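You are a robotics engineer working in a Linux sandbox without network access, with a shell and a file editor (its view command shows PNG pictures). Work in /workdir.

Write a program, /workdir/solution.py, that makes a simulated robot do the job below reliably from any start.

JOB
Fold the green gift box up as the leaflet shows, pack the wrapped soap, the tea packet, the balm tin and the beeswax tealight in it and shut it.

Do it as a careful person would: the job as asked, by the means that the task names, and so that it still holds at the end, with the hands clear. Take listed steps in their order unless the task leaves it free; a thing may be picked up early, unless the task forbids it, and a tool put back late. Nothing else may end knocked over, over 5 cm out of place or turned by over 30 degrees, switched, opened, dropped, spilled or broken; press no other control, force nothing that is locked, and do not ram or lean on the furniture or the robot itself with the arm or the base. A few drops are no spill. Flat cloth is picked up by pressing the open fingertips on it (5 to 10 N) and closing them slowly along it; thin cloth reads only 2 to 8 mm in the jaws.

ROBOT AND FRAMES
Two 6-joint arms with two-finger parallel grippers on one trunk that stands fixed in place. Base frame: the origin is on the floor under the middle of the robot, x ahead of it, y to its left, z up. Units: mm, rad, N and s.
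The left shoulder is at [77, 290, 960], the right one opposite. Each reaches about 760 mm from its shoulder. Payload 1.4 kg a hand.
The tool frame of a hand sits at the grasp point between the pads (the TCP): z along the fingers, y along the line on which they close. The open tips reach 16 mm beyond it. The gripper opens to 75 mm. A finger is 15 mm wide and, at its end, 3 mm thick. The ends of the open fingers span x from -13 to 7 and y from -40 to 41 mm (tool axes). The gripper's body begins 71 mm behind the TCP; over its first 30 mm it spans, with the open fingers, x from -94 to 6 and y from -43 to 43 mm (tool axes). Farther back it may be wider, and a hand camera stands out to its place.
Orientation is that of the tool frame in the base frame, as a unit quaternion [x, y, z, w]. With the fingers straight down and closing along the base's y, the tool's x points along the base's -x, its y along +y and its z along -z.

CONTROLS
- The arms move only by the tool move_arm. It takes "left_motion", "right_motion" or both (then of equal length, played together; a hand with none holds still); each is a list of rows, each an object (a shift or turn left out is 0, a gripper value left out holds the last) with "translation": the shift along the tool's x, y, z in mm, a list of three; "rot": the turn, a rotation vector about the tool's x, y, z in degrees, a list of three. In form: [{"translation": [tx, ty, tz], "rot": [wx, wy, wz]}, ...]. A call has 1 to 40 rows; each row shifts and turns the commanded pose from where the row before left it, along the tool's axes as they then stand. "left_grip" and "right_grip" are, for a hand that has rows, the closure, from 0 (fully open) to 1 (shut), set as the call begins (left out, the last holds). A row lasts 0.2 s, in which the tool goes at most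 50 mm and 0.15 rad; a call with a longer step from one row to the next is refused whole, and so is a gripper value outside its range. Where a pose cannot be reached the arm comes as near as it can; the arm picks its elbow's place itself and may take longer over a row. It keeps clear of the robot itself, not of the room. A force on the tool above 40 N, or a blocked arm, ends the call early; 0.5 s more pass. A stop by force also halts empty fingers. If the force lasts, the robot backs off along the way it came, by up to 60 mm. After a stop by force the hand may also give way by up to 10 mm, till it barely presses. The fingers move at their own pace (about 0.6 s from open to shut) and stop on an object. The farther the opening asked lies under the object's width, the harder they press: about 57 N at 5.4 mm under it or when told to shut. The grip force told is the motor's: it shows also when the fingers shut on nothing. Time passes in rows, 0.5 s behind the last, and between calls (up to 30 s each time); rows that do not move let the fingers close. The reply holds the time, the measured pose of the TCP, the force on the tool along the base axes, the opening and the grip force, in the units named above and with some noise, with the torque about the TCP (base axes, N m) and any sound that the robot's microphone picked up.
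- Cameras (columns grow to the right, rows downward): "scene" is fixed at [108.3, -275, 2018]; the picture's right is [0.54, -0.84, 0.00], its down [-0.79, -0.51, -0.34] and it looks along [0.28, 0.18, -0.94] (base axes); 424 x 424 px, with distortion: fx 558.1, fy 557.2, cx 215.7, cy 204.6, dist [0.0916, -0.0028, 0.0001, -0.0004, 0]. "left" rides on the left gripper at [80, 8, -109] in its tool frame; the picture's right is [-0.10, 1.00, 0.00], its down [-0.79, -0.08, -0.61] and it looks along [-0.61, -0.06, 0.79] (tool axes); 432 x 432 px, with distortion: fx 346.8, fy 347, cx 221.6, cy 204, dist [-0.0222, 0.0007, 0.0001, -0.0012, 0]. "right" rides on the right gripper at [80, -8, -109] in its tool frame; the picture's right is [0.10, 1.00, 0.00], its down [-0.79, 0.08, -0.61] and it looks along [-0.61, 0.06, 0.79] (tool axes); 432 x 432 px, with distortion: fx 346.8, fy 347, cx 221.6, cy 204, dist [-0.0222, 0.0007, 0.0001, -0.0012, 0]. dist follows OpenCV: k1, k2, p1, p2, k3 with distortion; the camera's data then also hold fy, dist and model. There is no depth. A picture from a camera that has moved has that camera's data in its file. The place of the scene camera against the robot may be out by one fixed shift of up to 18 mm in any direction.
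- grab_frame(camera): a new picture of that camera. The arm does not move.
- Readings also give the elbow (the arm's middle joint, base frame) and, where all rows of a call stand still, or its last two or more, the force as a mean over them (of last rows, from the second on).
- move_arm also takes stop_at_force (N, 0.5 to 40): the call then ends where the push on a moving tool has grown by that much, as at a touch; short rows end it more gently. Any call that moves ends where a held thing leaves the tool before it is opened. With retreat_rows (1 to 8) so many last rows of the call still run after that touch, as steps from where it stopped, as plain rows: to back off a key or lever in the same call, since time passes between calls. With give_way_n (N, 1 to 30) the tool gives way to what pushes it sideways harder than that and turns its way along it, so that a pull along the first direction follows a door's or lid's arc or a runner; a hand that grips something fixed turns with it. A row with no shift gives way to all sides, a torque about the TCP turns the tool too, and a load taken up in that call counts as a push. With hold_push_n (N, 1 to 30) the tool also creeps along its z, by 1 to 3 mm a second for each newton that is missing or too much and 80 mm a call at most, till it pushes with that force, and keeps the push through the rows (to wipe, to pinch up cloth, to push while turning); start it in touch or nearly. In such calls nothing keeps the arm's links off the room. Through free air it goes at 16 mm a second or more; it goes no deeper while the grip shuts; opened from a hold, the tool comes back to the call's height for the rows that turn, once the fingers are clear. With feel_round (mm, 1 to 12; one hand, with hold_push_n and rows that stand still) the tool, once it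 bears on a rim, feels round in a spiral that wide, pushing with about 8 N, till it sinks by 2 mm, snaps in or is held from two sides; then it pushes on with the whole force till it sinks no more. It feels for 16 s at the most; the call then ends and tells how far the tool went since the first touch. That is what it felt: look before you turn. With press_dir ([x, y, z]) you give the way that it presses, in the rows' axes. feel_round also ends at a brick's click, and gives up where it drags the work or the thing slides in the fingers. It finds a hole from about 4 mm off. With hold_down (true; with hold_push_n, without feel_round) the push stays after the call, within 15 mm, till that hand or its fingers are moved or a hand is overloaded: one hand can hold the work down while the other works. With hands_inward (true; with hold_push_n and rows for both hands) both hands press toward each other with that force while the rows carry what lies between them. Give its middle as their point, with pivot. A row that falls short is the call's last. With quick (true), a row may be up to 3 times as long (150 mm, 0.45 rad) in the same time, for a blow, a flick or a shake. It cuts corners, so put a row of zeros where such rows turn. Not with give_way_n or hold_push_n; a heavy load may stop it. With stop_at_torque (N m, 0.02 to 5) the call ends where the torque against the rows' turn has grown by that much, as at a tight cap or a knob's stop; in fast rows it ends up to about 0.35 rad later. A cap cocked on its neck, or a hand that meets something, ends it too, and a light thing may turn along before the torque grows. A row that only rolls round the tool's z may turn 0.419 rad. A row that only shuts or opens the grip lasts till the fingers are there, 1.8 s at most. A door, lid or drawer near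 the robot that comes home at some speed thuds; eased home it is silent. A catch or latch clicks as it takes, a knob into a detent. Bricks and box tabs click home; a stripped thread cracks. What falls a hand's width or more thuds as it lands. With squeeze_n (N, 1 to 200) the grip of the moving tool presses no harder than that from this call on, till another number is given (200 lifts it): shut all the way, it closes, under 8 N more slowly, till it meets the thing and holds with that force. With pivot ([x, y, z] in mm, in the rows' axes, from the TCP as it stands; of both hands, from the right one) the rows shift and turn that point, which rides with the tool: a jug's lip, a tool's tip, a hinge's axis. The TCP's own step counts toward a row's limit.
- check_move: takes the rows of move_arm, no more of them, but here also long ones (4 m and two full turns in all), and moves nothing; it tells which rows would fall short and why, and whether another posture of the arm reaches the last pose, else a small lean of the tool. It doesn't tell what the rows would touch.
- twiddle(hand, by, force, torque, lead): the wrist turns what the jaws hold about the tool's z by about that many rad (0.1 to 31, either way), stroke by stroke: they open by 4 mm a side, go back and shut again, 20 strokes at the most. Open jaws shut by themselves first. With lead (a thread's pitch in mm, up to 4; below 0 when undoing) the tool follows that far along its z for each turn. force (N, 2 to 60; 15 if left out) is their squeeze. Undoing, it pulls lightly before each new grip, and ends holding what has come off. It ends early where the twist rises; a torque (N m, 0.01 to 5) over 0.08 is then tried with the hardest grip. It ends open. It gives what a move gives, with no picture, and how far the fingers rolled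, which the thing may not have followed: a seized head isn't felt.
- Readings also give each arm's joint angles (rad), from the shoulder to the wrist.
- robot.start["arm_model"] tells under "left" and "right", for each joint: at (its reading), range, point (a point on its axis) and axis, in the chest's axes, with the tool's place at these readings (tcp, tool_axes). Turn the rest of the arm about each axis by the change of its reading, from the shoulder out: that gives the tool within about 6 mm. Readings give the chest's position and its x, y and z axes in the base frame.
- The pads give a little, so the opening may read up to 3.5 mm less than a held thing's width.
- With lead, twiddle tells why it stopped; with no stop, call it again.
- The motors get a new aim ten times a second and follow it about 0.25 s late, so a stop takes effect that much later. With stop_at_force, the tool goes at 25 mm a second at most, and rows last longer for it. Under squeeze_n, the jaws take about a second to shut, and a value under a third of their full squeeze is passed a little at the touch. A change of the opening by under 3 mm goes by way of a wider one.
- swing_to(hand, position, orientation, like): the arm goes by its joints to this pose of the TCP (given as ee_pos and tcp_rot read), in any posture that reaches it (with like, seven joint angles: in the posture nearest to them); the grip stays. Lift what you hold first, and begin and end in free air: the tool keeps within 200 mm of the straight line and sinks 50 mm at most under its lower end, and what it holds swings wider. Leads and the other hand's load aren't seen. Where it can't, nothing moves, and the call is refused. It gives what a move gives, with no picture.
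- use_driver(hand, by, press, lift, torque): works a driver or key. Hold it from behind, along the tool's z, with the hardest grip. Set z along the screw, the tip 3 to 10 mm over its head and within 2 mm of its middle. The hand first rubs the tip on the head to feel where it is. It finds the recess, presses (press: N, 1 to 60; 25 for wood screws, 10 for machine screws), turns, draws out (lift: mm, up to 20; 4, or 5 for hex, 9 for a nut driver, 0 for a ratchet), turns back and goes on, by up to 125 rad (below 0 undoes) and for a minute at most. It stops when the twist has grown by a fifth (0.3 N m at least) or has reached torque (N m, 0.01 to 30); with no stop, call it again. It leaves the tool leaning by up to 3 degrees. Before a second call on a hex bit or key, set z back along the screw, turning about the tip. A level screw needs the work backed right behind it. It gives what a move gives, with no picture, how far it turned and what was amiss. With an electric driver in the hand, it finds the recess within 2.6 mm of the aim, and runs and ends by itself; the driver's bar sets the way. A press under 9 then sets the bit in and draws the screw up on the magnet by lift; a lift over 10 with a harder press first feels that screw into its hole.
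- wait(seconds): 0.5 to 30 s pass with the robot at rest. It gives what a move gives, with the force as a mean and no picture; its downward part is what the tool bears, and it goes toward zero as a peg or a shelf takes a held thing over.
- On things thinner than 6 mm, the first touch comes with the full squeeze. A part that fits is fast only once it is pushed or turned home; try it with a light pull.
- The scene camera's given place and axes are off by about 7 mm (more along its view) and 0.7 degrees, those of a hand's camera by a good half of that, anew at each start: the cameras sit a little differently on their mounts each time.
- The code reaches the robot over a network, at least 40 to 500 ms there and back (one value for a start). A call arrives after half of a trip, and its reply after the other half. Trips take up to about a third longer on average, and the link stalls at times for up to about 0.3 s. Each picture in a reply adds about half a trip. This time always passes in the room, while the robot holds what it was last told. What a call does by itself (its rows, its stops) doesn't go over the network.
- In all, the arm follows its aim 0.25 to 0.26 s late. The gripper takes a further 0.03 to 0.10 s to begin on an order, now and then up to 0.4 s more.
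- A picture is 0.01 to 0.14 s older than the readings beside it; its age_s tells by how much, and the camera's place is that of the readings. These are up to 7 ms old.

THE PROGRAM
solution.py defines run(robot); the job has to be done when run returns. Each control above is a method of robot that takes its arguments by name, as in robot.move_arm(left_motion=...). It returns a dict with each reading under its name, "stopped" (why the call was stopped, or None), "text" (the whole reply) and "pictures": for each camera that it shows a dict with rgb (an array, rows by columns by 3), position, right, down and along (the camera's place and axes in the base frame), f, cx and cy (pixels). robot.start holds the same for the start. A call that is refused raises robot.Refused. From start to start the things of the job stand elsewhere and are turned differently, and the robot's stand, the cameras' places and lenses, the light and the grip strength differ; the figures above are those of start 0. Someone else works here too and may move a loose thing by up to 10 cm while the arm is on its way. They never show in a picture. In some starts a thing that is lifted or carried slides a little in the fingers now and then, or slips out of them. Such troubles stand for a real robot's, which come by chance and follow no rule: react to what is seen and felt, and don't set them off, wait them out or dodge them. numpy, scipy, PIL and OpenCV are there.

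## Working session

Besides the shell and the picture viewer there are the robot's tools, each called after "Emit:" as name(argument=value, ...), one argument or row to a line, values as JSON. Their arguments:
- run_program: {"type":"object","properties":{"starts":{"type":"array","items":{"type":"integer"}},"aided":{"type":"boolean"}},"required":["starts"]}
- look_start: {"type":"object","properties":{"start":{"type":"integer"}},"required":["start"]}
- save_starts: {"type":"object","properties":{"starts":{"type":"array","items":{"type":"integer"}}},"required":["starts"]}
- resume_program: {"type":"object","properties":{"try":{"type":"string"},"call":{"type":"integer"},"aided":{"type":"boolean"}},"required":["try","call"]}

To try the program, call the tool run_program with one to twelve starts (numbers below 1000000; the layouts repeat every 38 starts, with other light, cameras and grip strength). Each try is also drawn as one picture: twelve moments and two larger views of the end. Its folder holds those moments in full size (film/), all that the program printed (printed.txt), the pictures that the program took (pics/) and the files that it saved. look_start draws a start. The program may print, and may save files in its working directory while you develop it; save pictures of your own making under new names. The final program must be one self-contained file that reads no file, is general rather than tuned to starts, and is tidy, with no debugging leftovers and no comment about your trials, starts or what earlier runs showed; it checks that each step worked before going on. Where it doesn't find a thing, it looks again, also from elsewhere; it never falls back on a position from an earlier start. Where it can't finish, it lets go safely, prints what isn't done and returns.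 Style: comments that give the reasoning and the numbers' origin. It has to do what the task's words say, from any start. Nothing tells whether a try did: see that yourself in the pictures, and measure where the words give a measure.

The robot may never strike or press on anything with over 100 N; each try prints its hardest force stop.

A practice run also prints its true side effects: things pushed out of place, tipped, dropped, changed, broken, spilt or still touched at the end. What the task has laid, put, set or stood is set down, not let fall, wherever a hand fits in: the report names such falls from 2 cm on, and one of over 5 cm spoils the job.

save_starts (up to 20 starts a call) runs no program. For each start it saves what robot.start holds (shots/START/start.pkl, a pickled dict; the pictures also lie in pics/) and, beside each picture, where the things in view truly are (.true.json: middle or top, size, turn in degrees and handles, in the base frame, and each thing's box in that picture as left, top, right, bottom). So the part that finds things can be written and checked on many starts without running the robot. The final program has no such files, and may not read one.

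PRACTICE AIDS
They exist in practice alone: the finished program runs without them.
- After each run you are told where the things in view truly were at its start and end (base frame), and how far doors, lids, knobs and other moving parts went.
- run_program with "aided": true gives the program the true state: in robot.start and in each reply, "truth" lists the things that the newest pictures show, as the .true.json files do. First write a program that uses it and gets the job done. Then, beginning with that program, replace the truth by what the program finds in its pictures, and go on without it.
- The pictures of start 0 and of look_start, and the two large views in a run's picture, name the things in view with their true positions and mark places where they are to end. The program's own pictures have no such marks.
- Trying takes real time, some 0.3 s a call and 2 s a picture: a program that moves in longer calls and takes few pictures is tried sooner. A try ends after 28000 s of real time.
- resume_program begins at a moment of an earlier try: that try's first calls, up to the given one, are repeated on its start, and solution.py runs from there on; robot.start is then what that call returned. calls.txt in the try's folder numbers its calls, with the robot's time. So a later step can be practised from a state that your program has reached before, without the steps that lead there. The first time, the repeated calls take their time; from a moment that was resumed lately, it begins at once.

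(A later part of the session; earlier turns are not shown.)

Emit:
run_program(
  starts=[1,3,5,8],
  aided=true,
)

```text
start 1: the program ran to its end; ended at 1043 s after 501 calls; force stops 0; side effects: none; picture: runs/062_start1/film.png
truly, at the start (base frame, mm): green gift box middle [502.0, -274.0, 731.0], turned 8.0 degrees; wrapped soap middle [524.0, 108.0, 739.0], turned -61.0 degrees; green gift box inside top [502.0, -272.0, 733.0], turned 8.0 degrees; tea packet middle [604.0, 319.0, 739.0], turned -101.0 degrees; balm tin middle [389.0, 166.0, 739.0], turned -170.0 degrees; beeswax tealight middle [610.0, 92.0, 738.0], turned -51.0 degrees; mould tube middle [452.0, 495.0, 772.0], turned -90.0 degrees; mould tube middle [452.0, 420.0, 772.0], turned -90.0 degrees; green gift box left back ear middle [380.0, -196.0, 731.0], turned to 0.0 degrees (shut 90.0, open 0.0); green gift box left side middle [392.0, -288.0, 731.0], turned to 0.0 degrees (shut 90.0, open 0.0); green gift box left lid wing middle [378.0, -103.0, 731.0], turned to 0.0 degrees (shut 90.0, open 0.0); mould tube middle [537.0, 495.0, 772.0], turned -90.0 degrees; green gift box back wall middle [490.0, -181.0, 731.0], turned to -0.0 degrees (shut 90.0, open 0.0); mould tube middle [537.0, 420.0, 772.0], turned -90.0 degrees; pouring pan middle [422.0, 700.0, 737.0], turned -90.0 degrees; green gift box lid middle [478.0, -93.0, 731.0], turned to -0.0 degrees (shut 90.0, open 0.0)
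truly, at the end (base frame, mm): green gift box middle [480.0, -109.0, 732.0], turned 29.0 degrees; wrapped soap middle [500.0, 264.0, 739.0], turned 1.0 degrees; green gift box inside top [479.0, -108.0, 733.0], turned 29.0 degrees; tea packet middle [604.0, 319.0, 739.0], turned -101.0 degrees; balm tin middle [605.0, 201.0, 739.0], turned -90.0 degrees; beeswax tealight middle [610.0, 92.0, 738.0], turned -51.0 degrees; green gift box wall top middle [513.0, -169.0, 781.0], turned to 79.0 degrees (shut 90.0, open 0.0); green gift box left front ear middle [461.0, -195.0, 757.0], turned to 89.4 degrees (shut 90.0, open 0.0); green gift box inner wall middle [503.0, -152.0, 764.0], turned to 62.4 degrees (shut 90.0, open 0.0); green gift box left side middle [404.0, -152.0, 756.0], turned to 88.6 degrees (shut 90.0, open 0.0); green gift box front wall middle [514.0, -171.0, 756.0], turned to 87.0 degrees (shut 90.0, open 0.0); green gift box right lid wing middle [458.0, 91.0, 750.0], turned to 98.9 degrees (shut 90.0, open 0.0); green gift box right front ear middle [562.0, -139.0, 757.0], turned to 89.4 degrees (shut 90.0, open 0.0); green gift box left back ear middle [396.0, -82.0, 757.0], turned to 91.5 degrees (shut 90.0, open 0.0); green gift box right back ear middle [499.0, -22.0, 757.0], turned to 88.7 degrees (shut 90.0, open 0.0); green gift box lid middle [391.0, 50.0, 731.0], turned to 0.0 degrees (shut 90.0, open 0.0)
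truly, parts that move: green gift box left back ear turns from 90 (shut) to 0 (open) degrees: 0 at the start, -28.2 to 164.5 on the way, 91.5 at the end; green gift box left side turns from 90 (shut) to 0 (open) degrees: 0 at the start, 0 to 147.2 on the way, 88.6 at the end; green gift box left lid wing turns from 90 (shut) to 0 (open) degrees: 0 at the start, 0 to 0.5 on the way, 0.4 at the end; green gift box back wall turns from 90 (shut) to 0 (open) degrees: -0 at the start, -16.9 to 3.5 on the way, -0.1 at the end; green gift box lid turns from 90 (shut) to 0 (open) degrees: -0 at the start, -0.2 to 12.5 on the way, 0 at the end; green gift box left front ear turns from 90 (shut) to 0 (open) degrees: -0 at the start, -28.2 to 155.3 on the way, 89.4 at the end; green gift box front wall turns from 90 (shut) to 0 (open) degrees: -0 at the start, -0 to 91.8 on the way, 87 at the end; green gift box wall top turns from 90 (shut) to 0 (open) degrees: -0 at the start, -0.1 to 154.1 on the way, 79 at the end
Trouble: the front wall is not in the fingers
Trouble: the front wall is not in the fingers
501 end front 87 top 79 inner 62 side+ 89 side- 89 front ear+ 89 front ear- 89 back ear+ 89 back ear- 92 wing+ 99 cpu 59

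start 3: the program ran to its end; ended at 1537 s after 709 calls; force stops 1, the hardest at 40 N; side effects: none; picture: runs/062_start3/film.png
truly, at the start (base frame, mm): green gift box middle [334.0, -242.0, 731.0], turned 2.0 degrees; wrapped soap middle [422.0, 89.0, 739.0], turned 151.0 degrees; green gift box inside top [334.0, -240.0, 733.0], turned 2.0 degrees; tea packet middle [264.0, 150.0, 739.0], turned 35.0 degrees; balm tin middle [375.0, 215.0, 739.0], turned -152.0 degrees; beeswax tealight middle [328.0, 67.0, 738.0], turned -16.0 degrees; green gift box lid flap middle [325.0, 24.0, 731.0], turned to 0.0 degrees (shut 90.0, open 0.0); green gift box back wall middle [331.0, -148.0, 731.0], turned to -0.0 degrees (shut 90.0, open 0.0); green gift box left back ear middle [220.0, -152.0, 731.0], turned to 0.0 degrees (shut 90.0, open 0.0); green gift box left side middle [223.0, -246.0, 731.0], turned to -0.0 degrees (shut 90.0, open 0.0); green gift box lid middle [328.0, -60.0, 731.0], turned to -0.0 degrees (shut 90.0, open 0.0); green gift box left lid wing middle [228.0, -60.0, 731.0], turned to 0.0 degrees (shut 90.0, open 0.0); green gift box right back ear middle [442.0, -145.0, 731.0], turned to 0.0 degrees (shut 90.0, open 0.0); mould tube middle [302.0, 370.0, 772.0], turned -90.0 degrees; green gift box front wall middle [338.0, -335.0, 731.0], turned to -0.0 degrees (shut 90.0, open 0.0); green gift box right side middle [446.0, -238.0, 731.0], turned to 0.0 degrees (shut 90.0, open 0.0)
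truly, at the end (base frame, mm): green gift box middle [331.0, -197.0, 732.0], turned -15.0 degrees; wrapped soap middle [491.0, 219.0, 739.0], turned 0.0 degrees; green gift box inside top [331.0, -195.0, 733.0], turned -15.0 degrees; tea packet middle [601.0, 217.0, 739.0], turned 90.0 degrees; balm tin middle [246.0, -440.0, 739.0], turned 46.0 degrees; beeswax tealight middle [631.0, -445.0, 738.0], turned -59.0 degrees; green gift box wall top middle [313.0, -263.0, 781.0], turned to 79.4 degrees (shut 90.0, open 0.0); green gift box inner wall middle [318.0, -244.0, 764.0], turned to 62.4 degrees (shut 90.0, open 0.0); green gift box front wall middle [313.0, -265.0, 756.0], turned to 87.1 degrees (shut 90.0, open 0.0); green gift box left front ear middle [258.0, -246.0, 757.0], turned to 89.4 degrees (shut 90.0, open 0.0); green gift box left back ear middle [290.0, -118.0, 757.0], turned to 91.3 degrees (shut 90.0, open 0.0); green gift box left side middle [247.0, -174.0, 756.0], turned to 88.6 degrees (shut 90.0, open 0.0); green gift box left lid wing middle [302.0, 3.0, 750.0], turned to 97.1 degrees (shut 90.0, open 0.0); green gift box right side middle [415.0, -219.0, 756.0], turned to 88.6 degrees (shut 90.0, open 0.0); green gift box back wall middle [355.0, -106.0, 732.0], turned to -0.0 degrees (shut 90.0, open 0.0); green gift box right back ear middle [406.0, -148.0, 757.0], turned to 88.9 degrees (shut 90.0, open 0.0)
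truly, parts that move: green gift box lid flap turns from 90 (shut) to 0 (open) degrees: 0 at the start, -0.2 to 111.6 on the way, 59.5 at the end; green gift box back wall turns from 90 (shut) to 0 (open) degrees: -0 at the start, -3.9 to 1.7 on the way, -0 at the end; green gift box left back ear turns from 90 (shut) to 0 (open) degrees: 0 at the start, -21 to 164.6 on the way, 91.3 at the end; green gift box left side turns from 90 (shut) to 0 (open) degrees: -0 at the start, -0 to 145 on the way, 88.6 at the end; green gift box lid turns from 90 (shut) to 0 (open) degrees: -0 at the start, -0.1 to 3 on the way, 0 at the end; green gift box left lid wing turns from 90 (shut) to 0 (open) degrees: 0 at the start, 0 to 169.7 on the way, 97.1 at the end; green gift box right back ear turns from 90 (shut) to 0 (open) degrees: 0 at the start, -10.3 to 158.3 on the way, 88.9 at the end; green gift box front wall turns from 90 (shut) to 0 (open) degrees: -0 at the start, -0 to 92.2 on the way, 87.1 at the end
Trouble: the hands are in each other's way
Trouble: the hands are in each other's way
Trouble: the robot cut a move short
Trouble: stopped in row 2 (right hand): the arm was blocked
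Trouble: the inner wall does not go down
Trouble: the front ear+ is not in the fingers
Trouble: the front wall is not in the fingers
Trouble: the front wall is not in the fingers
709 end front 87 top 79 inner 62 flap 60 side+ 89 side- 89 front ear+ 89 front ear- 89 back ear+ 89 back ear- 91 wing+ 96 wing- 97 cpu 78

start 5: the program ran to its end; ended at 894 s after 449 calls; force stops 3, the hardest at 40 N; side effects: sampler front is still touched; sampler inner is still touched; sampler lid is still touched; sampler flap is still touched; picture: runs/062_start5/film.png
truly, at the start (base frame, mm): green gift box middle [380.0, -82.0, 731.0], turned 14.0 degrees; wrapped soap middle [516.0, 149.0, 739.0], turned -24.0 degrees; green gift box inside top [379.0, -81.0, 733.0], turned 14.0 degrees; tea packet middle [337.0, 274.0, 739.0], turned -87.0 degrees; balm tin middle [456.0, 257.0, 739.0], turned -137.0 degrees; beeswax tealight middle [366.0, 406.0, 738.0], turned 63.0 degrees; green gift box left back ear middle [249.0, -19.0, 731.0], turned to 0.0 degrees (shut 90.0, open 0.0); green gift box left lid wing middle [237.0, 72.0, 731.0], turned to 0.0 degrees (shut 90.0, open 0.0); green gift box back wall middle [357.0, 8.0, 731.0], turned to -0.0 degrees (shut 90.0, open 0.0); green gift box left side middle [272.0, -110.0, 731.0], turned to -0.0 degrees (shut 90.0, open 0.0); green gift box lid middle [335.0, 94.0, 731.0], turned to -0.0 degrees (shut 90.0, open 0.0); green gift box lid flap middle [314.0, 176.0, 731.0], turned to 0.0 degrees (shut 90.0, open 0.0); green gift box right back ear middle [464.0, 35.0, 731.0], turned to 0.0 degrees (shut 90.0, open 0.0); green gift box left front ear middle [296.0, -202.0, 731.0], turned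 to -0.0 degrees (shut 90.0, open 0.0); green gift box right lid wing middle [431.0, 122.0, 731.0], turned to 0.0 degrees (shut 90.0, open 0.0); green gift box front wall middle [403.0, -173.0, 731.0], turned to -0.0 degrees (shut 90.0, open 0.0)
truly, at the end (base frame, mm): green gift box middle [385.0, -213.0, 896.0], turned 15.0 degrees; wrapped soap middle [611.0, 332.0, 739.0], turned 0.0 degrees; green gift box inside top [386.0, -212.0, 897.0], turned 15.0 degrees; balm tin middle [456.0, 257.0, 739.0], turned -137.0 degrees; beeswax tealight middle [366.0, 406.0, 738.0], turned 63.0 degrees; green gift box front wall middle [404.0, -284.0, 896.0], turned to 90.2 degrees (shut 90.0, open 0.0); green gift box inner wall middle [405.0, -278.0, 899.0], turned to 110.7 degrees (shut 90.0, open 0.0); green gift box left front ear middle [360.0, -293.0, 933.0], turned to 89.7 degrees (shut 90.0, open 0.0); green gift box wall top middle [420.0, -285.0, 915.0], turned to 69.4 degrees (shut 90.0, open 0.0); green gift box left side middle [335.0, -235.0, 968.0], turned to 88.3 degrees (shut 90.0, open 0.0); green gift box back wall middle [390.0, -128.0, 929.0], turned to 31.7 degrees (shut 90.0, open 0.0); green gift box right side middle [466.0, -200.0, 859.0], turned to 89.1 degrees (shut 90.0, open 0.0); green gift box lid middle [418.0, -65.0, 984.0], turned to 2.0 degrees (shut 90.0, open 0.0); green gift box left lid wing middle [344.0, -84.0, 1049.0], turned to -0.2 degrees (shut 90.0, open 0.0); green gift box left back ear middle [354.0, -166.0, 969.0], turned to 90.1 degrees (shut 90.0, open 0.0); green gift box right back ear middle [443.0, -141.0, 894.0], turned to 88.0 degrees (shut 90.0, open 0.0)
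truly, parts that move: green gift box left back ear turns from 90 (shut) to 0 (open) degrees: 0 at the start, -26.3 to 162.7 on the way, 90.1 at the end; green gift box left lid wing turns from 90 (shut) to 0 (open) degrees: 0 at the start, -1.4 to 0.2 on the way, -0.2 at the end; green gift box back wall turns from 90 (shut) to 0 (open) degrees: -0 at the start, -50.2 to 36.3 on the way, 31.7 at the end; green gift box left side turns from 90 (shut) to 0 (open) degrees: -0 at the start, -0 to 146.6 on the way, 88.3 at the end; green gift box lid turns from 90 (shut) to 0 (open) degrees: -0 at the start, -2.2 to 4.6 on the way, 2 at the end; green gift box lid flap turns from 90 (shut) to 0 (open) degrees: 0 at the start, 0 to 0.4 on the way, 0.4 at the end; green gift box right back ear turns from 90 (shut) to 0 (open) degrees: 0 at the start, -27 to 158.8 on the way, 88 at the end; green gift box left front ear turns from 90 (shut) to 0 (open) degrees: -0 at the start, -26.3 to 150.5 on the way, 89.7 at the end
Trouble: stopped in row 2 (right hand): the arm was blocked
Trouble: the robot cut a move short
Trouble: stopped in row 3 (right hand): the force on the tool passed its limit at 40 N (the readings are from after the stop)
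Trouble: the box does not look as it should
Trouble: stopped in row 4 (left hand): the arm was blocked
Trouble: stopped in row 3 (left hand): the arm was blocked
Trouble: stopped in row 2 (left hand): the arm was blocked
Trouble: stopped in row 3 (left hand): the arm was blocked
Trouble: stopped in row 3 (left hand): the arm was blocked
Trouble: stopped in row 3 (left hand): the arm was blocked
Trouble: stopped in row 3 (left hand): the arm was blocked
Trouble: stopped in row 4 (left hand): the arm was blocked
Trouble: stopped in row 4 (left hand): the arm was blocked
Not done: stopped in row 4 (left hand): the arm was blocked
The hands stay where they are: stopped in row 3 (left hand): the arm was blocked
449 end front 90 top 69 inner 111 back 32 side+ 89 side- 88 front ear+ 90 front ear- 90 back ear+ 88 back ear- 90 cpu 65

start 8: the program ran to its end; ended at 1933 s after 868 calls; force stops 1, the hardest at 40 N; side effects: none; picture: runs/062_start8/film.png
truly, at the start (base frame, mm): green gift box middle [442.0, -123.0, 731.0], turned 18.0 degrees; wrapped soap middle [485.0, 229.0, 739.0], turned 50.0 degrees; green gift box inside top [442.0, -121.0, 733.0], turned 18.0 degrees; tea packet middle [409.0, 248.0, 739.0], turned -82.0 degrees; balm tin middle [322.0, 273.0, 739.0], turned 90.0 degrees; beeswax tealight middle [539.0, 147.0, 738.0], turned 138.0 degrees; green gift box left back ear middle [308.0, -69.0, 731.0], turned to 0.0 degrees (shut 90.0, open 0.0); green gift box left side middle [337.0, -158.0, 731.0], turned to 0.0 degrees (shut 90.0, open 0.0); green gift box back wall middle [413.0, -34.0, 731.0], turned to -0.0 degrees (shut 90.0, open 0.0); mould tube middle [352.0, 420.0, 772.0], turned -90.0 degrees; green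 gift box left lid wing middle [289.0, 21.0, 731.0], turned to 0.0 degrees (shut 90.0, open 0.0); mould tube middle [437.0, 420.0, 772.0], turned -90.0 degrees; green gift box lid flap middle [359.0, 130.0, 731.0], turned to 0.0 degrees (shut 90.0, open 0.0); green gift box lid middle [385.0, 50.0, 731.0], turned to -0.0 degrees (shut 90.0, open 0.0); green gift box left front ear middle [367.0, -248.0, 731.0], turned to -0.0 degrees (shut 90.0, open 0.0); mould tube middle [352.0, 495.0, 772.0], turned -90.0 degrees
truly, at the end (base frame, mm): green gift box middle [417.0, -240.0, 731.0], turned 5.0 degrees; wrapped soap middle [379.0, -253.0, 742.0], turned 4.0 degrees; green gift box inside top [417.0, -238.0, 733.0], turned 5.0 degrees; tea packet middle [387.0, -211.0, 742.0], turned -176.0 degrees; balm tin middle [451.0, -206.0, 742.0], turned 31.0 degrees; beeswax tealight middle [442.0, -251.0, 741.0], turned 160.0 degrees; green gift box lid flap middle [413.0, -185.0, 912.0], turned to -4.0 degrees (shut 90.0, open 0.0); green gift box left lid wing middle [331.0, -185.0, 828.0], turned to 92.5 degrees (shut 90.0, open 0.0); green gift box left front ear middle [365.0, -310.0, 756.0], turned to 89.4 degrees (shut 90.0, open 0.0); mould tube middle [352.0, 420.0, 772.0], turned -90.0 degrees; green gift box wall top middle [422.0, -308.0, 781.0], turned to 82.3 degrees (shut 90.0, open 0.0); green gift box left side middle [330.0, -246.0, 756.0], turned to 89.1 degrees (shut 90.0, open 0.0); green gift box inner wall middle [421.0, -288.0, 764.0], turned to 59.0 degrees (shut 90.0, open 0.0); green gift box front wall middle [423.0, -310.0, 756.0], turned to 87.1 degrees (shut 90.0, open 0.0); green gift box lid middle [411.0, -160.0, 831.0], turned to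 55.8 degrees (shut 90.0, open 0.0); mould tube middle [437.0, 420.0, 772.0], turned -90.0 degrees
truly, parts that move: green gift box left back ear turns from 90 (shut) to 0 (open) degrees: 0 at the start, -29.8 to 163.8 on the way, 92.1 at the end; green gift box left side turns from 90 (shut) to 0 (open) degrees: 0 at the start, 0 to 148.5 on the way, 89.1 at the end; green gift box back wall turns from 90 (shut) to 0 (open) degrees: -0 at the start, -3.3 to 90.5 on the way, 52.1 at the end; green gift box left lid wing turns from 90 (shut) to 0 (open) degrees: 0 at the start, 0 to 167.6 on the way, 92.5 at the end; green gift box lid flap turns from 90 (shut) to 0 (open) degrees: 0 at the start, -26.6 to 64.3 on the way, -4 at the end; green gift box lid turns from 90 (shut) to 0 (open) degrees: -0 at the start, -0.2 to 92.8 on the way, 55.8 at the end; green gift box left front ear turns from 90 (shut) to 0 (open) degrees: -0 at the start, -29.8 to 151.1 on the way, 89.4 at the end; green gift box inner wall turns from 90 (shut) to 0 (open) degrees: -0 at the start, -0 to 108.7 on the way, 59 at the end
Trouble: the box has been moved
Trouble: stopped in row 5 (left hand): the arm was blocked (hand on something outside)
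Trouble: the box does not look as it should
Trouble: the box does not look as it should
Trouble: the box does not look as it should
Trouble: the box does not look as it should
Trouble: the box does not look as it should
Trouble: the box does not look as it should
Trouble: the box does not look as it should
Trouble: the box does not look as it should
Trouble: the box does not look as it should
Trouble: the box does not look as it should
Trouble: the box does not look as it should
Not done: the box does not look as it should
868 end front 87 top 82 inner 59 back 52 lid 56 flap -4 side+ 89 side- 89 front ear+ 89 front ear- 89 back ear+ 91 back ear- 92 wing+ 88 wing- 92 cpu 154
```

```bash
cd /workdir; cat /tmp/steps.py; grep -n -A26 "plan Overfold top" runs/062_start1/lines.txt | cut -c1-230 | head -30;  grep -A24 "plan RollIn" runs/062_start1/lines.txt | cut -c1-230
```

```text
# compact story of a run: usage steps.py RUN START [from [to]]
import sys,re,glob
d=glob.glob(f'/workdir/runs/{sys.argv[1]}_start{sys.argv[2]}')[0]
T={int(l.split()[0]):float(l.split()[1]) for l in open(d+'/calls.txt') if l[0].isdigit()}
a,b=(int(x) for x in (sys.argv[3:]+['0','9999'][len(sys.argv)-3:]))
out=[]
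for l in open(d+'/lines.txt'):
    n,_,r=l.rstrip().partition(' ');n=int(n)
    if not a<=n<=b: continue
    if r.startswith('plan'): w=r.split("(")[0][5:].replace('Overfold','Ov').replace('FoldEar ','').replace('Lever','Lv').strip();out.append(f'\n{n}/{T.get(n,0):.0f}s {w}'+('L' if "('left" in r else 'R'))
    elif r.startswith('shift'): out.append('shift')
    elif r.startswith('best'): out.append('->'+re.sub(r'[\[\]. ]+',' ',r[10:].split('value')[0]).strip()[:22])
    elif r.startswith('carry'): out.append('carry '+r.split()[1])
    elif r.startswith('pack'): out.append(f'\n{n} '+r)
    elif r.startswith('stopped'): out.append('STOP')
    elif 'out of reach' in r: out.append('cut')
    elif r.startswith('box'): m=re.match(r'box (\S+) \[(.*?)\] (\S+) (.*?)\|',r);out.append('['+m[1][1:]+' '+' '.join(x.rstrip('.') for x in m[2].split())+' '+m[3]+' '+m[4].replace('front ear','fe').replace('back ear','be').strip()+']')
print(' '.join(out))
124:316 plan Overfold top 9 ('right', (0, -1, 30, -3), ((0, 140, 3.0), 55))
125-318   confirm 0.84 [0.6 2.5 0. ] 0.5 84
126-325   edge -3.6 lifted [53.2 13.5] True | front 5 top 4 inner 4 top 4
127-326   edge -3.6 lifted [28.4 46. ] True | front 0 top 47 inner 15 top 47
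128-331   push 65 [1.  8.7 1. ] | top 57
129-332   push 100 [ 1.3  1.3 -1.3] | top 82
130-334   push 130 [-3.1  5.7 -4.3] | top 130
131-340   push 155 [-3.9  2.4 -0.7] | top 151
132-345 box 0.87 [ 448. -194.] 18 front 1 top 92 | off [ 8. -2.] -1 top=89 inner=3
133-345   state 343 cpu 41
134-345 plan Overfold front -5 ('right', (0, -1, 15, -3), ((0, 20, 3.0), 232))
135-347   confirm 0.90 [0.3 0.8 0. ] 0.0 120
136-352   edge -2.8 lifted [45.2 12.9] True | front 17 top 102 inner 3 front 17
137-353   edge -2.8 lifted [35.6 29.9] True | front 39 top 95 inner 3 front 39
138-357   push 65 [ 1.7  5.9 -2.8] | front 69
139-363   push 90 [-1.4  1.7  1.6] | front 90
140-368 box 0.82 [ 447. -191.] 18 front 51 top 77 | off [ 9. -3.] -1 top=72 inner=2
141-368   state 366 cpu 42
142-368 plan RollIn front 7 ('right', (-1, 25), ((0, 110, 3.0), 49))
143-370   confirm 0.89 [-0.1 -0.4  0. ] 0.2 130
144-378   upright | front 91 top 71 inner 2 front ear+ 103 front ear- 106 side+ 84 side- 84
145-380   down 3 N tip 55 | front 91 top 82 inner 6 front ear+ 106 front ear- 106
146-381   down 3 N tip 51 | front 91 top 88 inner 7 front ear+ 106 front ear- 106
147-382   down 6 N tip 49 | front 91 top 89 inner 8 front ear+ 106 front ear- 106
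148-383   down 8 N tip 48 | front 91 top 90 inner 9 front ear+ 106 front ear- 106
149-384   down 10 N tip 47 | front 91 top 90 inner 10 front ear+ 106 front ear- 106
150-385   down 13 N tip 45 | front 91 top 89 inner 13 front ear+ 105 front ear- 105
368 plan RollIn front 7 ('right', (-1, 25), ((0, 110, 3.0), 49))
370   confirm 0.89 [-0.1 -0.4  0. ] 0.2 130
378   upright | front 91 top 71 inner 2 front ear+ 103 front ear- 106 side+ 84 side- 84
380   down 3 N tip 55 | front 91 top 82 inner 6 front ear+ 106 front ear- 106
381   down 3 N tip 51 | front 91 top 88 inner 7 front ear+ 106 front ear- 106
382   down 6 N tip 49 | front 91 top 89 inner 8 front ear+ 106 front ear- 106
383   down 8 N tip 48 | front 91 top 90 inner 9 front ear+ 106 front ear- 106
384   down 10 N tip 47 | front 91 top 90 inner 10 front ear+ 106 front ear- 106
385   down 13 N tip 45 | front 91 top 89 inner 13 front ear+ 105 front ear- 105
386   down 16 N tip 43 | front 91 top 88 inner 16 front ear+ 104 front ear- 104
387   down 18 N tip 41 | front 91 top 86 inner 20 front ear+ 103 front ear- 103
388   down 20 N tip 39 | front 91 top 85 inner 26 front ear+ 102 front ear- 102
389   down 18 N tip 9 | front 91 top 99 inner 42 front ear+ 92 front ear- 92
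391   squeezed 12.6 | front 89 top 71 inner 104
392   opened | front 90 top 70 inner 108
398 box 0.55 [ 445. -189.] 18 front 90 top 88 inner 92 side+ 90 side- 89 front ear+ 90 front ear- 90 | off [ 8. -1.] 0 top=70 inner=108
398   state 396 cpu 43
398 plan Lever wing+ -4 ('left', (0, 1, -15), None)
400   confirm 0.44 [-0.4 -2.   0. ] -0.2 202
405   rock -2 op 70.4 pin [-0.5  1.5  0.3] | wing+ 0
406   rock -2 op 60.8 pin [0.4 1.5 0. ] | wing+ 0
407   rock -2 op 60.8 pin [ 0.   1.8 -0.1] | wing+ 1
408   rock 22 op 48.7 pin [6.2 1.2 2.3] | wing+ 13
409   rock 22 op 68.9 pin [5.6 0.8 1.4] | wing+ 13
410   rock -2 op 69.6 pin [ 7.9 -0.3  0.8] | wing+ 13
```

```bash
cd /workdir; for s in 3 5 8; do echo == $s; grep -A17 "plan RollIn" runs/062_start$s/lines.txt | grep -v state | cut -c1-200; done
```

```text
== 3
442 plan RollIn front 6 ('right', (-1, 25), ((0, 95, 3.0), 54))
444   confirm 0.88 [2.  1.3 0. ] 0.4 136
453   upright | front 92 top 70 inner 0 front ear+ 107 front ear- 104 side+ 81 side- 84
454 stopped stopped in row 2 (left hand): the force on the tool passed its limit at 40 N (the readings are from after the stop); the
456   down 3 N tip 65 | front 62 top 93 inner 1 front ear+ 86 front ear- 85
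457   down 6 N tip 63 | front 68 top 94 inner 2 front ear+ 94 front ear- 93
458   down 6 N tip 57 | front 67 top 102 inner 2 front ear+ 96 front ear- 94
459   down 8 N tip 55 | front 68 top 96 inner 11 front ear+ 98 front ear- 98
460   down 10 N tip 55 | front 69 top 94 inner 14 front ear+ 100 front ear- 100
461   down 13 N tip 53 | front 70 top 93 inner 15 front ear+ 101 front ear- 101
462   down 16 N tip 51 | front 71 top 93 inner 15 front ear+ 104 front ear- 105
463   down 18 N tip 50 | front 71 top 92 inner 16 front ear+ 108 front ear- 108
464   down 20 N tip 50 | front 72 top 92 inner 17 front ear+ 109 front ear- 110
465   down 20 N tip 50 | front 72 top 92 inner 17 front ear+ 109 front ear- 110
466   down 20 N tip 50 | front 72 top 92 inner 17 front ear+ 110 front ear- 110
467   down 20 N tip 50 | front 73 top 91 inner 17 front ear+ 110 front ear- 111
468   down 20 N tip 50 | front 73 top 91 inner 17 front ear+ 110 front ear- 111
469   down 20 N tip 50 | front 73 top 91 inner 17 front ear+ 110 front ear- 111
--
495 plan RollIn front 2 ('right', (-1, 25), ((0, 95, 3.0), 49))
497   confirm 0.74 [0.6 0.2 0. ] 0.5 134
504   upright | front 92 top 71 inner 6 front ear+ 110 front ear- 105 side+ 82 side- 84
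506   down 6 N tip 59 | front 91 top 74 inner 12 front ear+ 108 front ear- 107
507   down 6 N tip 54 | front 91 top 85 inner 9 front ear+ 107 front ear- 107
508   down 6 N tip 50 | front 91 top 87 inner 14 front ear+ 106 front ear- 106
509   down 8 N tip 49 | front 91 top 87 inner 15 front ear+ 106 front ear- 106
510   down 10 N tip 48 | front 91 top 87 inner 17 front ear+ 105 front ear- 105
511   down 13 N tip 47 | front 91 top 86 inner 19 front ear+ 105 front ear- 105
512   down 16 N tip 46 | front 91 top 85 inner 22 front ear+ 104 front ear- 104
513   down 16 N tip 41 | front 91 top 83 inner 30 front ear+ 102 front ear- 102
514   down 16 N tip 6 | front 90 top 99 inner 46 front ear+ 92 front ear- 91
516   squeezed 9.0 | front 90 top 71 inner 110
517   opened | front 90 top 70 inner 108
522 box 0.54 [353. -34.] 7 front 88 top 88 inner 92 side+ 90 side- 90 front ear+ 90 front ear- 90 | off [6. 2.] 1 top=70 inner=108
522 plan Lever wing+ -4 ('left', (15, 1, 0), None)
524   confirm 0.51 [0.6 0.4 0. ] -0.1 89
== 5
407 plan RollIn front 8 ('right', (-1, 25), ((0, 110, 3.0), 52))
409   confirm 0.90 [ 1.3 -0.   0. ] 0.0 134
419   upright | front 91 top 70 inner 0 front ear+ 103 front ear- 109 side+ 84 side- 81
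421   down 3 N tip 56 | front 91 top 84 inner 4 front ear+ 106 front ear- 108
422   down 3 N tip 51 | front 91 top 91 inner 6 front ear+ 104 front ear- 106
423   down 6 N tip 48 | front 91 top 91 inner 9 front ear+ 104 front ear- 105
424   down 8 N tip 47 | front 91 top 90 inner 11 front ear+ 104 front ear- 104
425   down 10 N tip 46 | front 91 top 89 inner 14 front ear+ 103 front ear- 104
426   down 13 N tip 44 | front 91 top 88 inner 18 front ear+ 102 front ear- 103
427   down 16 N tip 41 | front 91 top 86 inner 27 front ear+ 101 front ear- 101
428 stopped stopped in row 3 (right hand): the force on the tool passed its limit at 40 N (the readings are from after the stop); th
428 say Trouble: stopped in row 3 (right hand): the force on the tool passed its limit at 40 N (the readings are from after the stop)
433 box 0.05 [258.  59.] -47 front 3 top 16 inner 1 side+ 0 side- 99 front ear+ 45 front ear- 13 | off [-100.  267.] -139 front=88 top=9 inner=130 back=-19 side+=90 side-=90 front ear+=90 front ear-=9
436 box 0.03 [404. -90.] -1 front 51 top 47 inner 2 side+ 3 side- -9 front ear+ -23 front ear- 97 | off [ 19. 171.] 73 front=88 top=8 inner=132 back=-50 side+=90 side-=90 front ear+=90 front ear-=90
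439 box 0.04 [393. -85.] 1 front 91 top 88 inner 92 back 8 lid 2 side+ 90 side- 90 front ear+ 90 front ear- 90 back ear+ 96 | off [ 30. 100.] -10 top=60 inner=120 back=-8 back ear+=88 wing+=-2
439 say Trouble: the box does not look as it should
440 stopped stopped in row 4 (left hand): the arm was blocked; the commanded pose is now the measured one
440 say Trouble: stopped in row 4 (left hand): the arm was blocked
== 8
359 plan RollIn front 9 ('right', (-1, 25), ((0, 95, 3.0), 54))
361   confirm 0.90 [-0.1 -0.8  0. ] 0.1 139
371   upright | front 90 top 69 inner 0 front ear+ 106 front ear- 104 side+ 81 side- 83
373   down 3 N tip 58 | front 91 top 77 inner 5 front ear+ 108 front ear- 108
374   down 6 N tip 57 | front 91 top 78 inner 7 front ear+ 108 front ear- 108
375   down 6 N tip 50 | front 91 top 91 inner 5 front ear+ 104 front ear- 104
376   down 8 N tip 47 | front 91 top 92 inner 9 front ear+ 104 front ear- 104
377   down 10 N tip 46 | front 91 top 90 inner 13 front ear+ 103 front ear- 103
378   down 13 N tip 44 | front 91 top 89 inner 18 front ear+ 102 front ear- 102
379   down 13 N tip 14 | front 91 top 99 inner 45 front ear+ 92 front ear- 92
381   squeezed 11.4 | front 90 top 70 inner 106
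382   right hand out of reach, approached as far as the arm can: row 1 (row 1: the arm can't take that pose from this posture; short by 0.0 mm and 0.07 rad)
384   opened | front 90 top 70 inner 108
389 box 0.64 [ 407. -126.] -0 front 89 top 88 inner 92 side+ 90 side- 90 front ear+ 90 front ear- 90 | off [-8.  3.] -0 top=70 inner=108
389 plan Lever wing+ -5 ('left', (0, 1, 0), None)
391   confirm 0.27 [ 7.1 -2.8  0. ] -0.5 102
391 say Trouble: the box has been moved
```

```bash
cd /workdir; grep -H -E "upright|squeezed|opened|click" runs/05[5-9]*/lines.txt runs/06*/lines.txt 2>/dev/null | sed 's/runs\///; s/\/lines.txt//; s/front ear/fe/g' | cut -c1-120 | head -100; grep -l "click" runs/*/printed.txt | head -30
```

```text
059_start1:449   upright | front 91 top 70 inner 12 fe+ 105 fe- 101 side+ 85 side- 86
059_start1:456   squeezed 10.4 | front 90 top 70 inner 108
059_start1:457   opened | front 90 top 70 inner 108
059_start1:479   upright | front 90 top 70 inner 107 fe+ 90 fe- 90 side+ 90 side- 90
059_start1:484   squeezed 8.5 | front 90 top 70 inner 110
059_start1:485   opened | front 90 top 70 inner 107
059_start1:508   upright | front 90 top 70 inner 106 fe+ 90 fe- 90 side+ 90 side- 90
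059_start1:513   squeezed 8.6 | front 90 top 74 inner 106
059_start1:514   heard: click, click
059_start1:514   opened | front 89 top 83 inner 96
059_start1:537   upright | front 90 top 83 inner 96 fe+ 90 fe- 91 side+ 90 side- 89
059_start1:542   squeezed 8.6 | front 90 top 85 inner 96
059_start1:543   opened | front 89 top 85 inner 94
059_start11:584   upright | front 90 top 72 inner 13 fe+ 95 fe- 95 side+ 86 side- 86
059_start16:445   upright | front 91 top 72 inner 9 fe+ 101 fe- 97 side+ 86 side- 86
059_start16:453   squeezed 8.4 | front 90 top 72 inner 109
059_start16:454   heard: click, click
059_start16:454   opened | front 89 top 85 inner 94
059_start16:476   upright | front 90 top 85 inner 94 fe+ 90 fe- 90 side+ 90 side- 90
059_start16:481   squeezed 9.1 | front 90 top 88 inner 93
059_start16:482   opened | front 89 top 88 inner 91
059_start16:505   upright | front 90 top 88 inner 91 fe+ 90 fe- 90 side+ 90 side- 90
059_start16:511   squeezed 8.9 | front 90 top 91 inner 90
059_start16:512   opened | front 89 top 91 inner 88
059_start16:533   upright | front 90 top 91 inner 88 fe+ 90 fe- 90 side+ 90 side- 90
059_start16:539   squeezed 8.6 | front 90 top 93 inner 87
059_start16:540   opened | front 89 top 94 inner 86
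059_start16:562   upright | front 90 top 94 inner 86 fe+ 90 fe- 90 side+ 90 side- 90
059_start16:568   squeezed 8.6 | front 90 top 95 inner 86
059_start16:569   opened | front 89 top 95 inner 84
059_start2:575   upright | front 90 top 10 inner 84 fe+ 91 fe- 90 side+ 82 side- 86
059_start2:584   squeezed 23.4 | front 90 top 30 inner 127
059_start2:585   opened | front 90 top 37 inner 121
059_start2:607   upright | front 90 top 23 inner 84 fe+ 92 fe- 90 side+ 83 side- 87
059_start2:615   squeezed 8.2 | front 91 top 56 inner 123
059_start2:616   opened | front 90 top 45 inner 121
059_start2:639   upright | front 90 top 25 inner 83 fe+ 92 fe- 90 side+ 82 side- 88
059_start2:647   squeezed 8.6 | front 91 top 57 inner 123
059_start2:648   opened | front 90 top 46 inner 120
059_start2:671   upright | front 90 top 27 inner 81 fe+ 92 fe- 90 side+ 83 side- 87
059_start2:679   squeezed 8.6 | front 91 top 57 inner 122
059_start2:680   opened | front 90 top 46 inner 119
059_start2:701   upright | front 90 top 28 inner 81 fe+ 92 fe- 90 side+ 83 side- 87
059_start2:709   squeezed 8.5 | front 91 top 57 inner 122
059_start2:710   opened | front 90 top 45 inner 119
059_start2:801   upright | front 90 top 28 inner 78 fe+ 93 fe- 90 side+ 82 side- 88
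059_start2:809   squeezed 8.6 | front 91 top 57 inner 122
059_start2:810   opened | front 90 top 47 inner 120
059_start3:509   upright | front 90 top 3 inner 90 fe+ 90 fe- 90 side+ 84 side- 87
059_start3:545   upright | front 90 top 3 inner 89 fe+ 90 fe- 90 side+ 83 side- 87
059_start3:569   upright | front 90 top 3 inner 89 fe+ 90 fe- 90 side+ 83 side- 86
059_start3:577   squeezed 29.7 | front 90 top 17 inner 129
059_start3:578   opened | front 90 top 26 inner 127
059_start3:604   upright | front 90 top 16 inner 90 fe+ 91 fe- 90 side+ 85 side- 87
059_start3:614   squeezed 8.4 | front 91 top 57 inner 123
059_start3:615   opened | front 90 top 42 inner 121
059_start3:637   upright | front 90 top 26 inner 88 fe+ 91 fe- 90 side+ 86 side- 88
059_start3:643   squeezed 8.7 | front 91 top 58 inner 122
059_start3:644   opened | front 90 top 45 inner 120
059_start3:663   upright | front 90 top 28 inner 87 fe+ 91 fe- 90 side+ 86 side- 88
059_start3:669   squeezed 8.6 | front 91 top 57 inner 122
059_start3:670   opened | front 90 top 42 inner 120
059_start30:537   upright | front 90 top 6 inner 83 fe+ 90 fe- 90 side+ 85 side- 78
059_start30:547   squeezed 18.4 | front 90 top 39 inner 126
059_start30:548   opened | front 90 top 40 inner 122
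059_start30:571   upright | front 90 top 24 inner 87 fe+ 91 fe- 90 side+ 87 side- 87
059_start30:577   squeezed 8.5 | front 91 top 57 inner 122
059_start30:578   opened | front 90 top 45 inner 120
059_start30:598   upright | front 90 top 28 inner 87 fe+ 91 fe- 90 side+ 87 side- 87
059_start30:604   squeezed 8.6 | front 91 top 57 inner 122
059_start30:605   opened | front 90 top 46 inner 120
059_start30:648   upright | front 90 top 29 inner 86 fe+ 91 fe- 90 side+ 87 side- 89
059_start30:653   squeezed 8.5 | front 91 top 57 inner 122
059_start30:654   opened | front 90 top 47 inner 120
059_start30:677   upright | front 90 top 29 inner 86 fe+ 91 fe- 90 side+ 87 side- 88
059_start30:682   squeezed 8.8 | front 91 top 57 inner 122
059_start30:683   opened | front 90 top 49 inner 120
059_start30:706   upright | front 90 top 30 inner 86 fe+ 91 fe- 90 side+ 87 side- 88
059_start30:711   squeezed 8.3 | front 91 top 57 inner 122
059_start30:712   opened | front 90 top 46 inner 120
059_start4:420   upright | front 90 top 7 inner 87 fe+ 90 fe- 90 side+ 86 side- 88
059_start4:426   squeezed 8.1 | front 91 top 55 inner 124
059_start4:427   opened | front 90 top 45 inner 121
059_start4:448   upright | front 90 top 26 inner 87 fe+ 90 fe- 90 side+ 88 side- 89
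059_start4:454   squeezed 8.8 | front 91 top 57 inner 122
059_start4:455   opened | front 90 top 45 inner 121
059_start4:477   upright | front 90 top 29 inner 87 fe+ 90 fe- 90 side+ 89 side- 89
059_start4:483   squeezed 8.6 | front 91 top 57 inner 123
059_start4:484   opened | front 90 top 46 inner 121
059_start4:505   upright | front 90 top 30 inner 87 fe+ 90 fe- 90 side+ 89 side- 90
059_start4:511   squeezed 8.5 | front 91 top 57 inner 122
059_start4:512   opened | front 90 top 46 inner 121
059_start4:534   upright | front 90 top 31 inner 87 fe+ 90 fe- 90 side+ 89 side- 90
059_start4:540   squeezed 8.3 | front 91 top 56 inner 123
059_start4:541   opened | front 90 top 46 inner 121
059_start4:563   upright | front 90 top 30 inner 87 fe+ 90 fe- 90 side+ 89 side- 90
059_start4:569   squeezed 8.9 | front 91 top 57 inner 123
059_start4:570   opened | front 90 top 47 inner 121
059_start5:346   upright | front 91 top 10 inner 83 fe+ 91 fe- 92 side+ 82 side- 79
059_start5:355   squeezed 17.4 | front 90 top 40 inner 127
runs/034_start19/printed.txt
```

```bash
cd /workdir; ls keep dev; grep -n -i -B3 -A50 "def roll_in\|def lock" -r keep/*.py dev/*.py 2>/dev/null | head -120 | cut -c1-220
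```

```text
dev:
bot0.py
bot1.py
br.py
cal0.py
cam.py
col.py
e1.py
e10.py
e11.py
e12.py
e13.py
e14.py
e15.py
e16.py
e17.py
e2.py
e3.py
e4.py
e5.py
e6.py
e7.py
e8.py
e9.py
f1.py
f2.py
f3.py
fakex.py
fit0.py
kin.py
model.py
off.py
plan.py
res.py
rig.py
s1.py
skills.py

keep:
dev_0530
src_1230
dev/skills.py-152-        if part[-1]==1 and max(np.linalg.norm(e) for e in err.values())<6: break
dev/skills.py-153-        for h in HANDS: lead[h]=np.clip(lead[h]+err[h]*.7,-30,30)
dev/skills.py-154-    both([(1,0,f,f*f) for f in(.7,.4,.1)]+[(1,z,0,0) for z in(10,30,50,70)]);B.place(xy,yaw)
dev/skills.py:155:def roll_in(b):
dev/skills.py-156-    B=b.box;c,u,_=B.crease('front');t0=B.ang['front'];L=50.5
dev/skills.py-157-    def W(v,o,lean=33,op=75,F=None):
dev/skills.py-158-        sg,ln=o;R=straddle(u,sg,ln,-lean)
dev/skills.py-159-        return tipat(c+u*v[0]+EZ*v[1],R,[corner(straddle(u,sg,ln,0)),sg*op/2,16],F)
dev/skills.py-160-    z0=L*np.sin(t0*D)-8
dev/skills.py-161-    def tip(th):
dev/skills.py-162-        z=z0+(38-z0)*(th-t0)/(90-t0);return np.array([z/np.tan(th*D)+1.5/np.sin(th*D),z])
dev/skills.py-163-    pre=tip(t0)+[24,0]
dev/skills.py-164-    work=[(abs(ln)*.1,[W(pre+[0,70],o),W(pre,o),W(tip(t0),o),W(tip(60),o),W(tip(90),o),W([2,12],o,0)],o) for sg in(1,-1) for ln in(0,15,-15,25,-25) for o in[(sg,ln)]]
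dev/skills.py-165-    h,o,t,R=pair(b,work,50,hold_points(B,'roll'),B.cloud(['front','top','inner']),B.cloud());A=b.arm[h]
dev/skills.py-166-    def say(tag):
dev/skills.py-167-        p,R=A.pose();f=[p+R@[0,k*o[0]*A.op/2,16]-c for k in(1,-1)];print('  %d %s O %.0f/%.0f I %.0f/%.0f op %.1f'%(b.n,tag,f[0]@u,f[0][2],f[1]@u,f[1][2],A.op),b.angs('front','top','inner','fear+','fear
dev/skills.py-168-    press(b,OTHER[h],t,R);b.travel(h,*W(pre+[0,70],o),g=0);b.grab(h);b.go(h,*W(pre,o),step=12);b.settle(h,W(pre,o),2.5);say('pre')
dev/skills.py-169-    push=lambda th:W(tip(th),o,F=(-u-EZ*(th-t0)/100)*6.5*(th-t0)/(90-t0))
dev/skills.py-170-    b.play(h,b.line(h,*W(tip(t0),o),step=5));th=t0;say('touch')
dev/skills.py-171-    for goal in(65,90):
dev/skills.py-172-        b.play(h,[push(x) for x in np.linspace(th,goal,2+int((goal-th)/7))[1:]]);th=goal
dev/skills.py-173-        if th>70: b.settle(h,push(th),2,3)
dev/skills.py-174-        say('up %d'%th)
dev/skills.py-175-    b.grab('scene');z0=tip(90)[1];op=36
dev/skills.py-176-    b.play(h,[W([1,z0],o,33,75+(op-75)*f,-u*6.5-EZ*2) for f in(.2,.55,.9,1,1)],1-op/75);say('narrowed')
dev/skills.py-177-    if A.op>op+4: raise Trouble('caught')
dev/skills.py-178-    def low():
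dev/skills.py-179-        p,R=A.pose();return (p+R@[0,-o[0]*A.op/2,16]-c)[2]
dev/skills.py-180-    A.bias[:]=0;N=3;ln=33;z=low()
dev/skills.py-181-    for k in range(14):
dev/skills.py-182-        N=min(N+2.5,22);ln=max(0,ln-8);za=max(12,min(z0,z-12-op*np.sin(ln*D)))
dev/skills.py-183-        b.play(h,[W([1,za],o,ln,op,-u*3-EZ*N)]*3);zn=low();say('down N %.0f'%N)
dev/skills.py-184-        if zn<z-4: N-=2.5
dev/skills.py-185-        z=zn
dev/skills.py-186-        if z<17: break
dev/skills.py-187-    else: raise Trouble('stuck')
dev/skills.py-188-    b.grab(h)
dev/skills.py-189-    A.bias[:]=0;b.play(h,[W([1.5,12],o,0,op+(9-op)*f) for f in(.15,.4,.65,.9,1,1,1)],1,squeeze_n=25);say('squeezed');b.grab(h)
dev/skills.py-190-    b.play(h,[W([1.5,12],o,0,9)]*4,1,squeeze_n=200);say('hard')
dev/skills.py-191-    b.play(h,[W([1.5+8*f,12],o,0,9+16*f) for f in(.5,1,1)],1-25/75);say('opened');b.play(h,[W([9.5,z],o,0,25) for z in(25,45,70,90)]);unpress(b,OTHER[h])
dev/skills.py-192-
dev/skills.py-193-def plane(B,name):
dev/skills.py-194-    c,u,_=B.crease(name);return c,u,np.cross(u,EZ)
dev/skills.py-195-def raise_lid(b):
dev/skills.py-196-    """the flap, pinched, takes the lid up and round the back crease"""
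dev/skills.py-197-    B=b.box;G=dict(B.ang);kin=('back','lid','flap','wing+','wing-');c,u,k=plane(B,'back')
dev/skills.py-198-    def bent(f,top=128):
dev/skills.py-199-        back=G['back']+(88-G['back'])*f;lid=G['lid']+(18-G['lid'])*min(1,3*f);return {'back':back,'lid':lid,'flap':min(G['flap'],top-back-lid)}
dev/skills.py-200-    def W(f,o,z=0,F=None):
dev/skills.py-201-        sg,lean,top,e=o;R,t=B.bent(bent(f,top)).frame('flap');T=R@tool_R([np.sin(lean*D),-np.cos(lean*D),0],[sg,0,0])
dev/skills.py-202-        return tipat(t+R@[e,276,1.5]-T[:,2]*z,T,[0,0,0],F)
dev/skills.py-203-    fs=[0,.3,.65,1];work=[(abs(lean)*.05-(top-120)*.3+abs(e)*.05,[W(0,o,50)]+[W(f,o) for f in fs]+[W(.55,o,50)],o) for sg in(1,-1) for lean in(0,15,-15,30,-30,45,-45) for top in(120,112,104) for e in(0,
dev/skills.py-204-    h,o,t,R=pair(b,work,25,[((8*138+250)/(69+y)*1.5,B.at(x,y,3)) for x in(-25,0,25) for y in(25,35,45)],B.cloud(kin),np.vstack([B.bent(bent(f)).cloud() for f in fs]),lambda o,ts:np.abs((ts-B.p)@B.R[:,0]
dev/skills.py-205-    def say(tag,f): print('  %d'%b.n,tag,'miss',(A.pose()[0]-W(f,o)[0])@B.R,'op',A.op,b.angs('back','lid','flap'),b.T().get('green gift box',{}).get('centre'))
```

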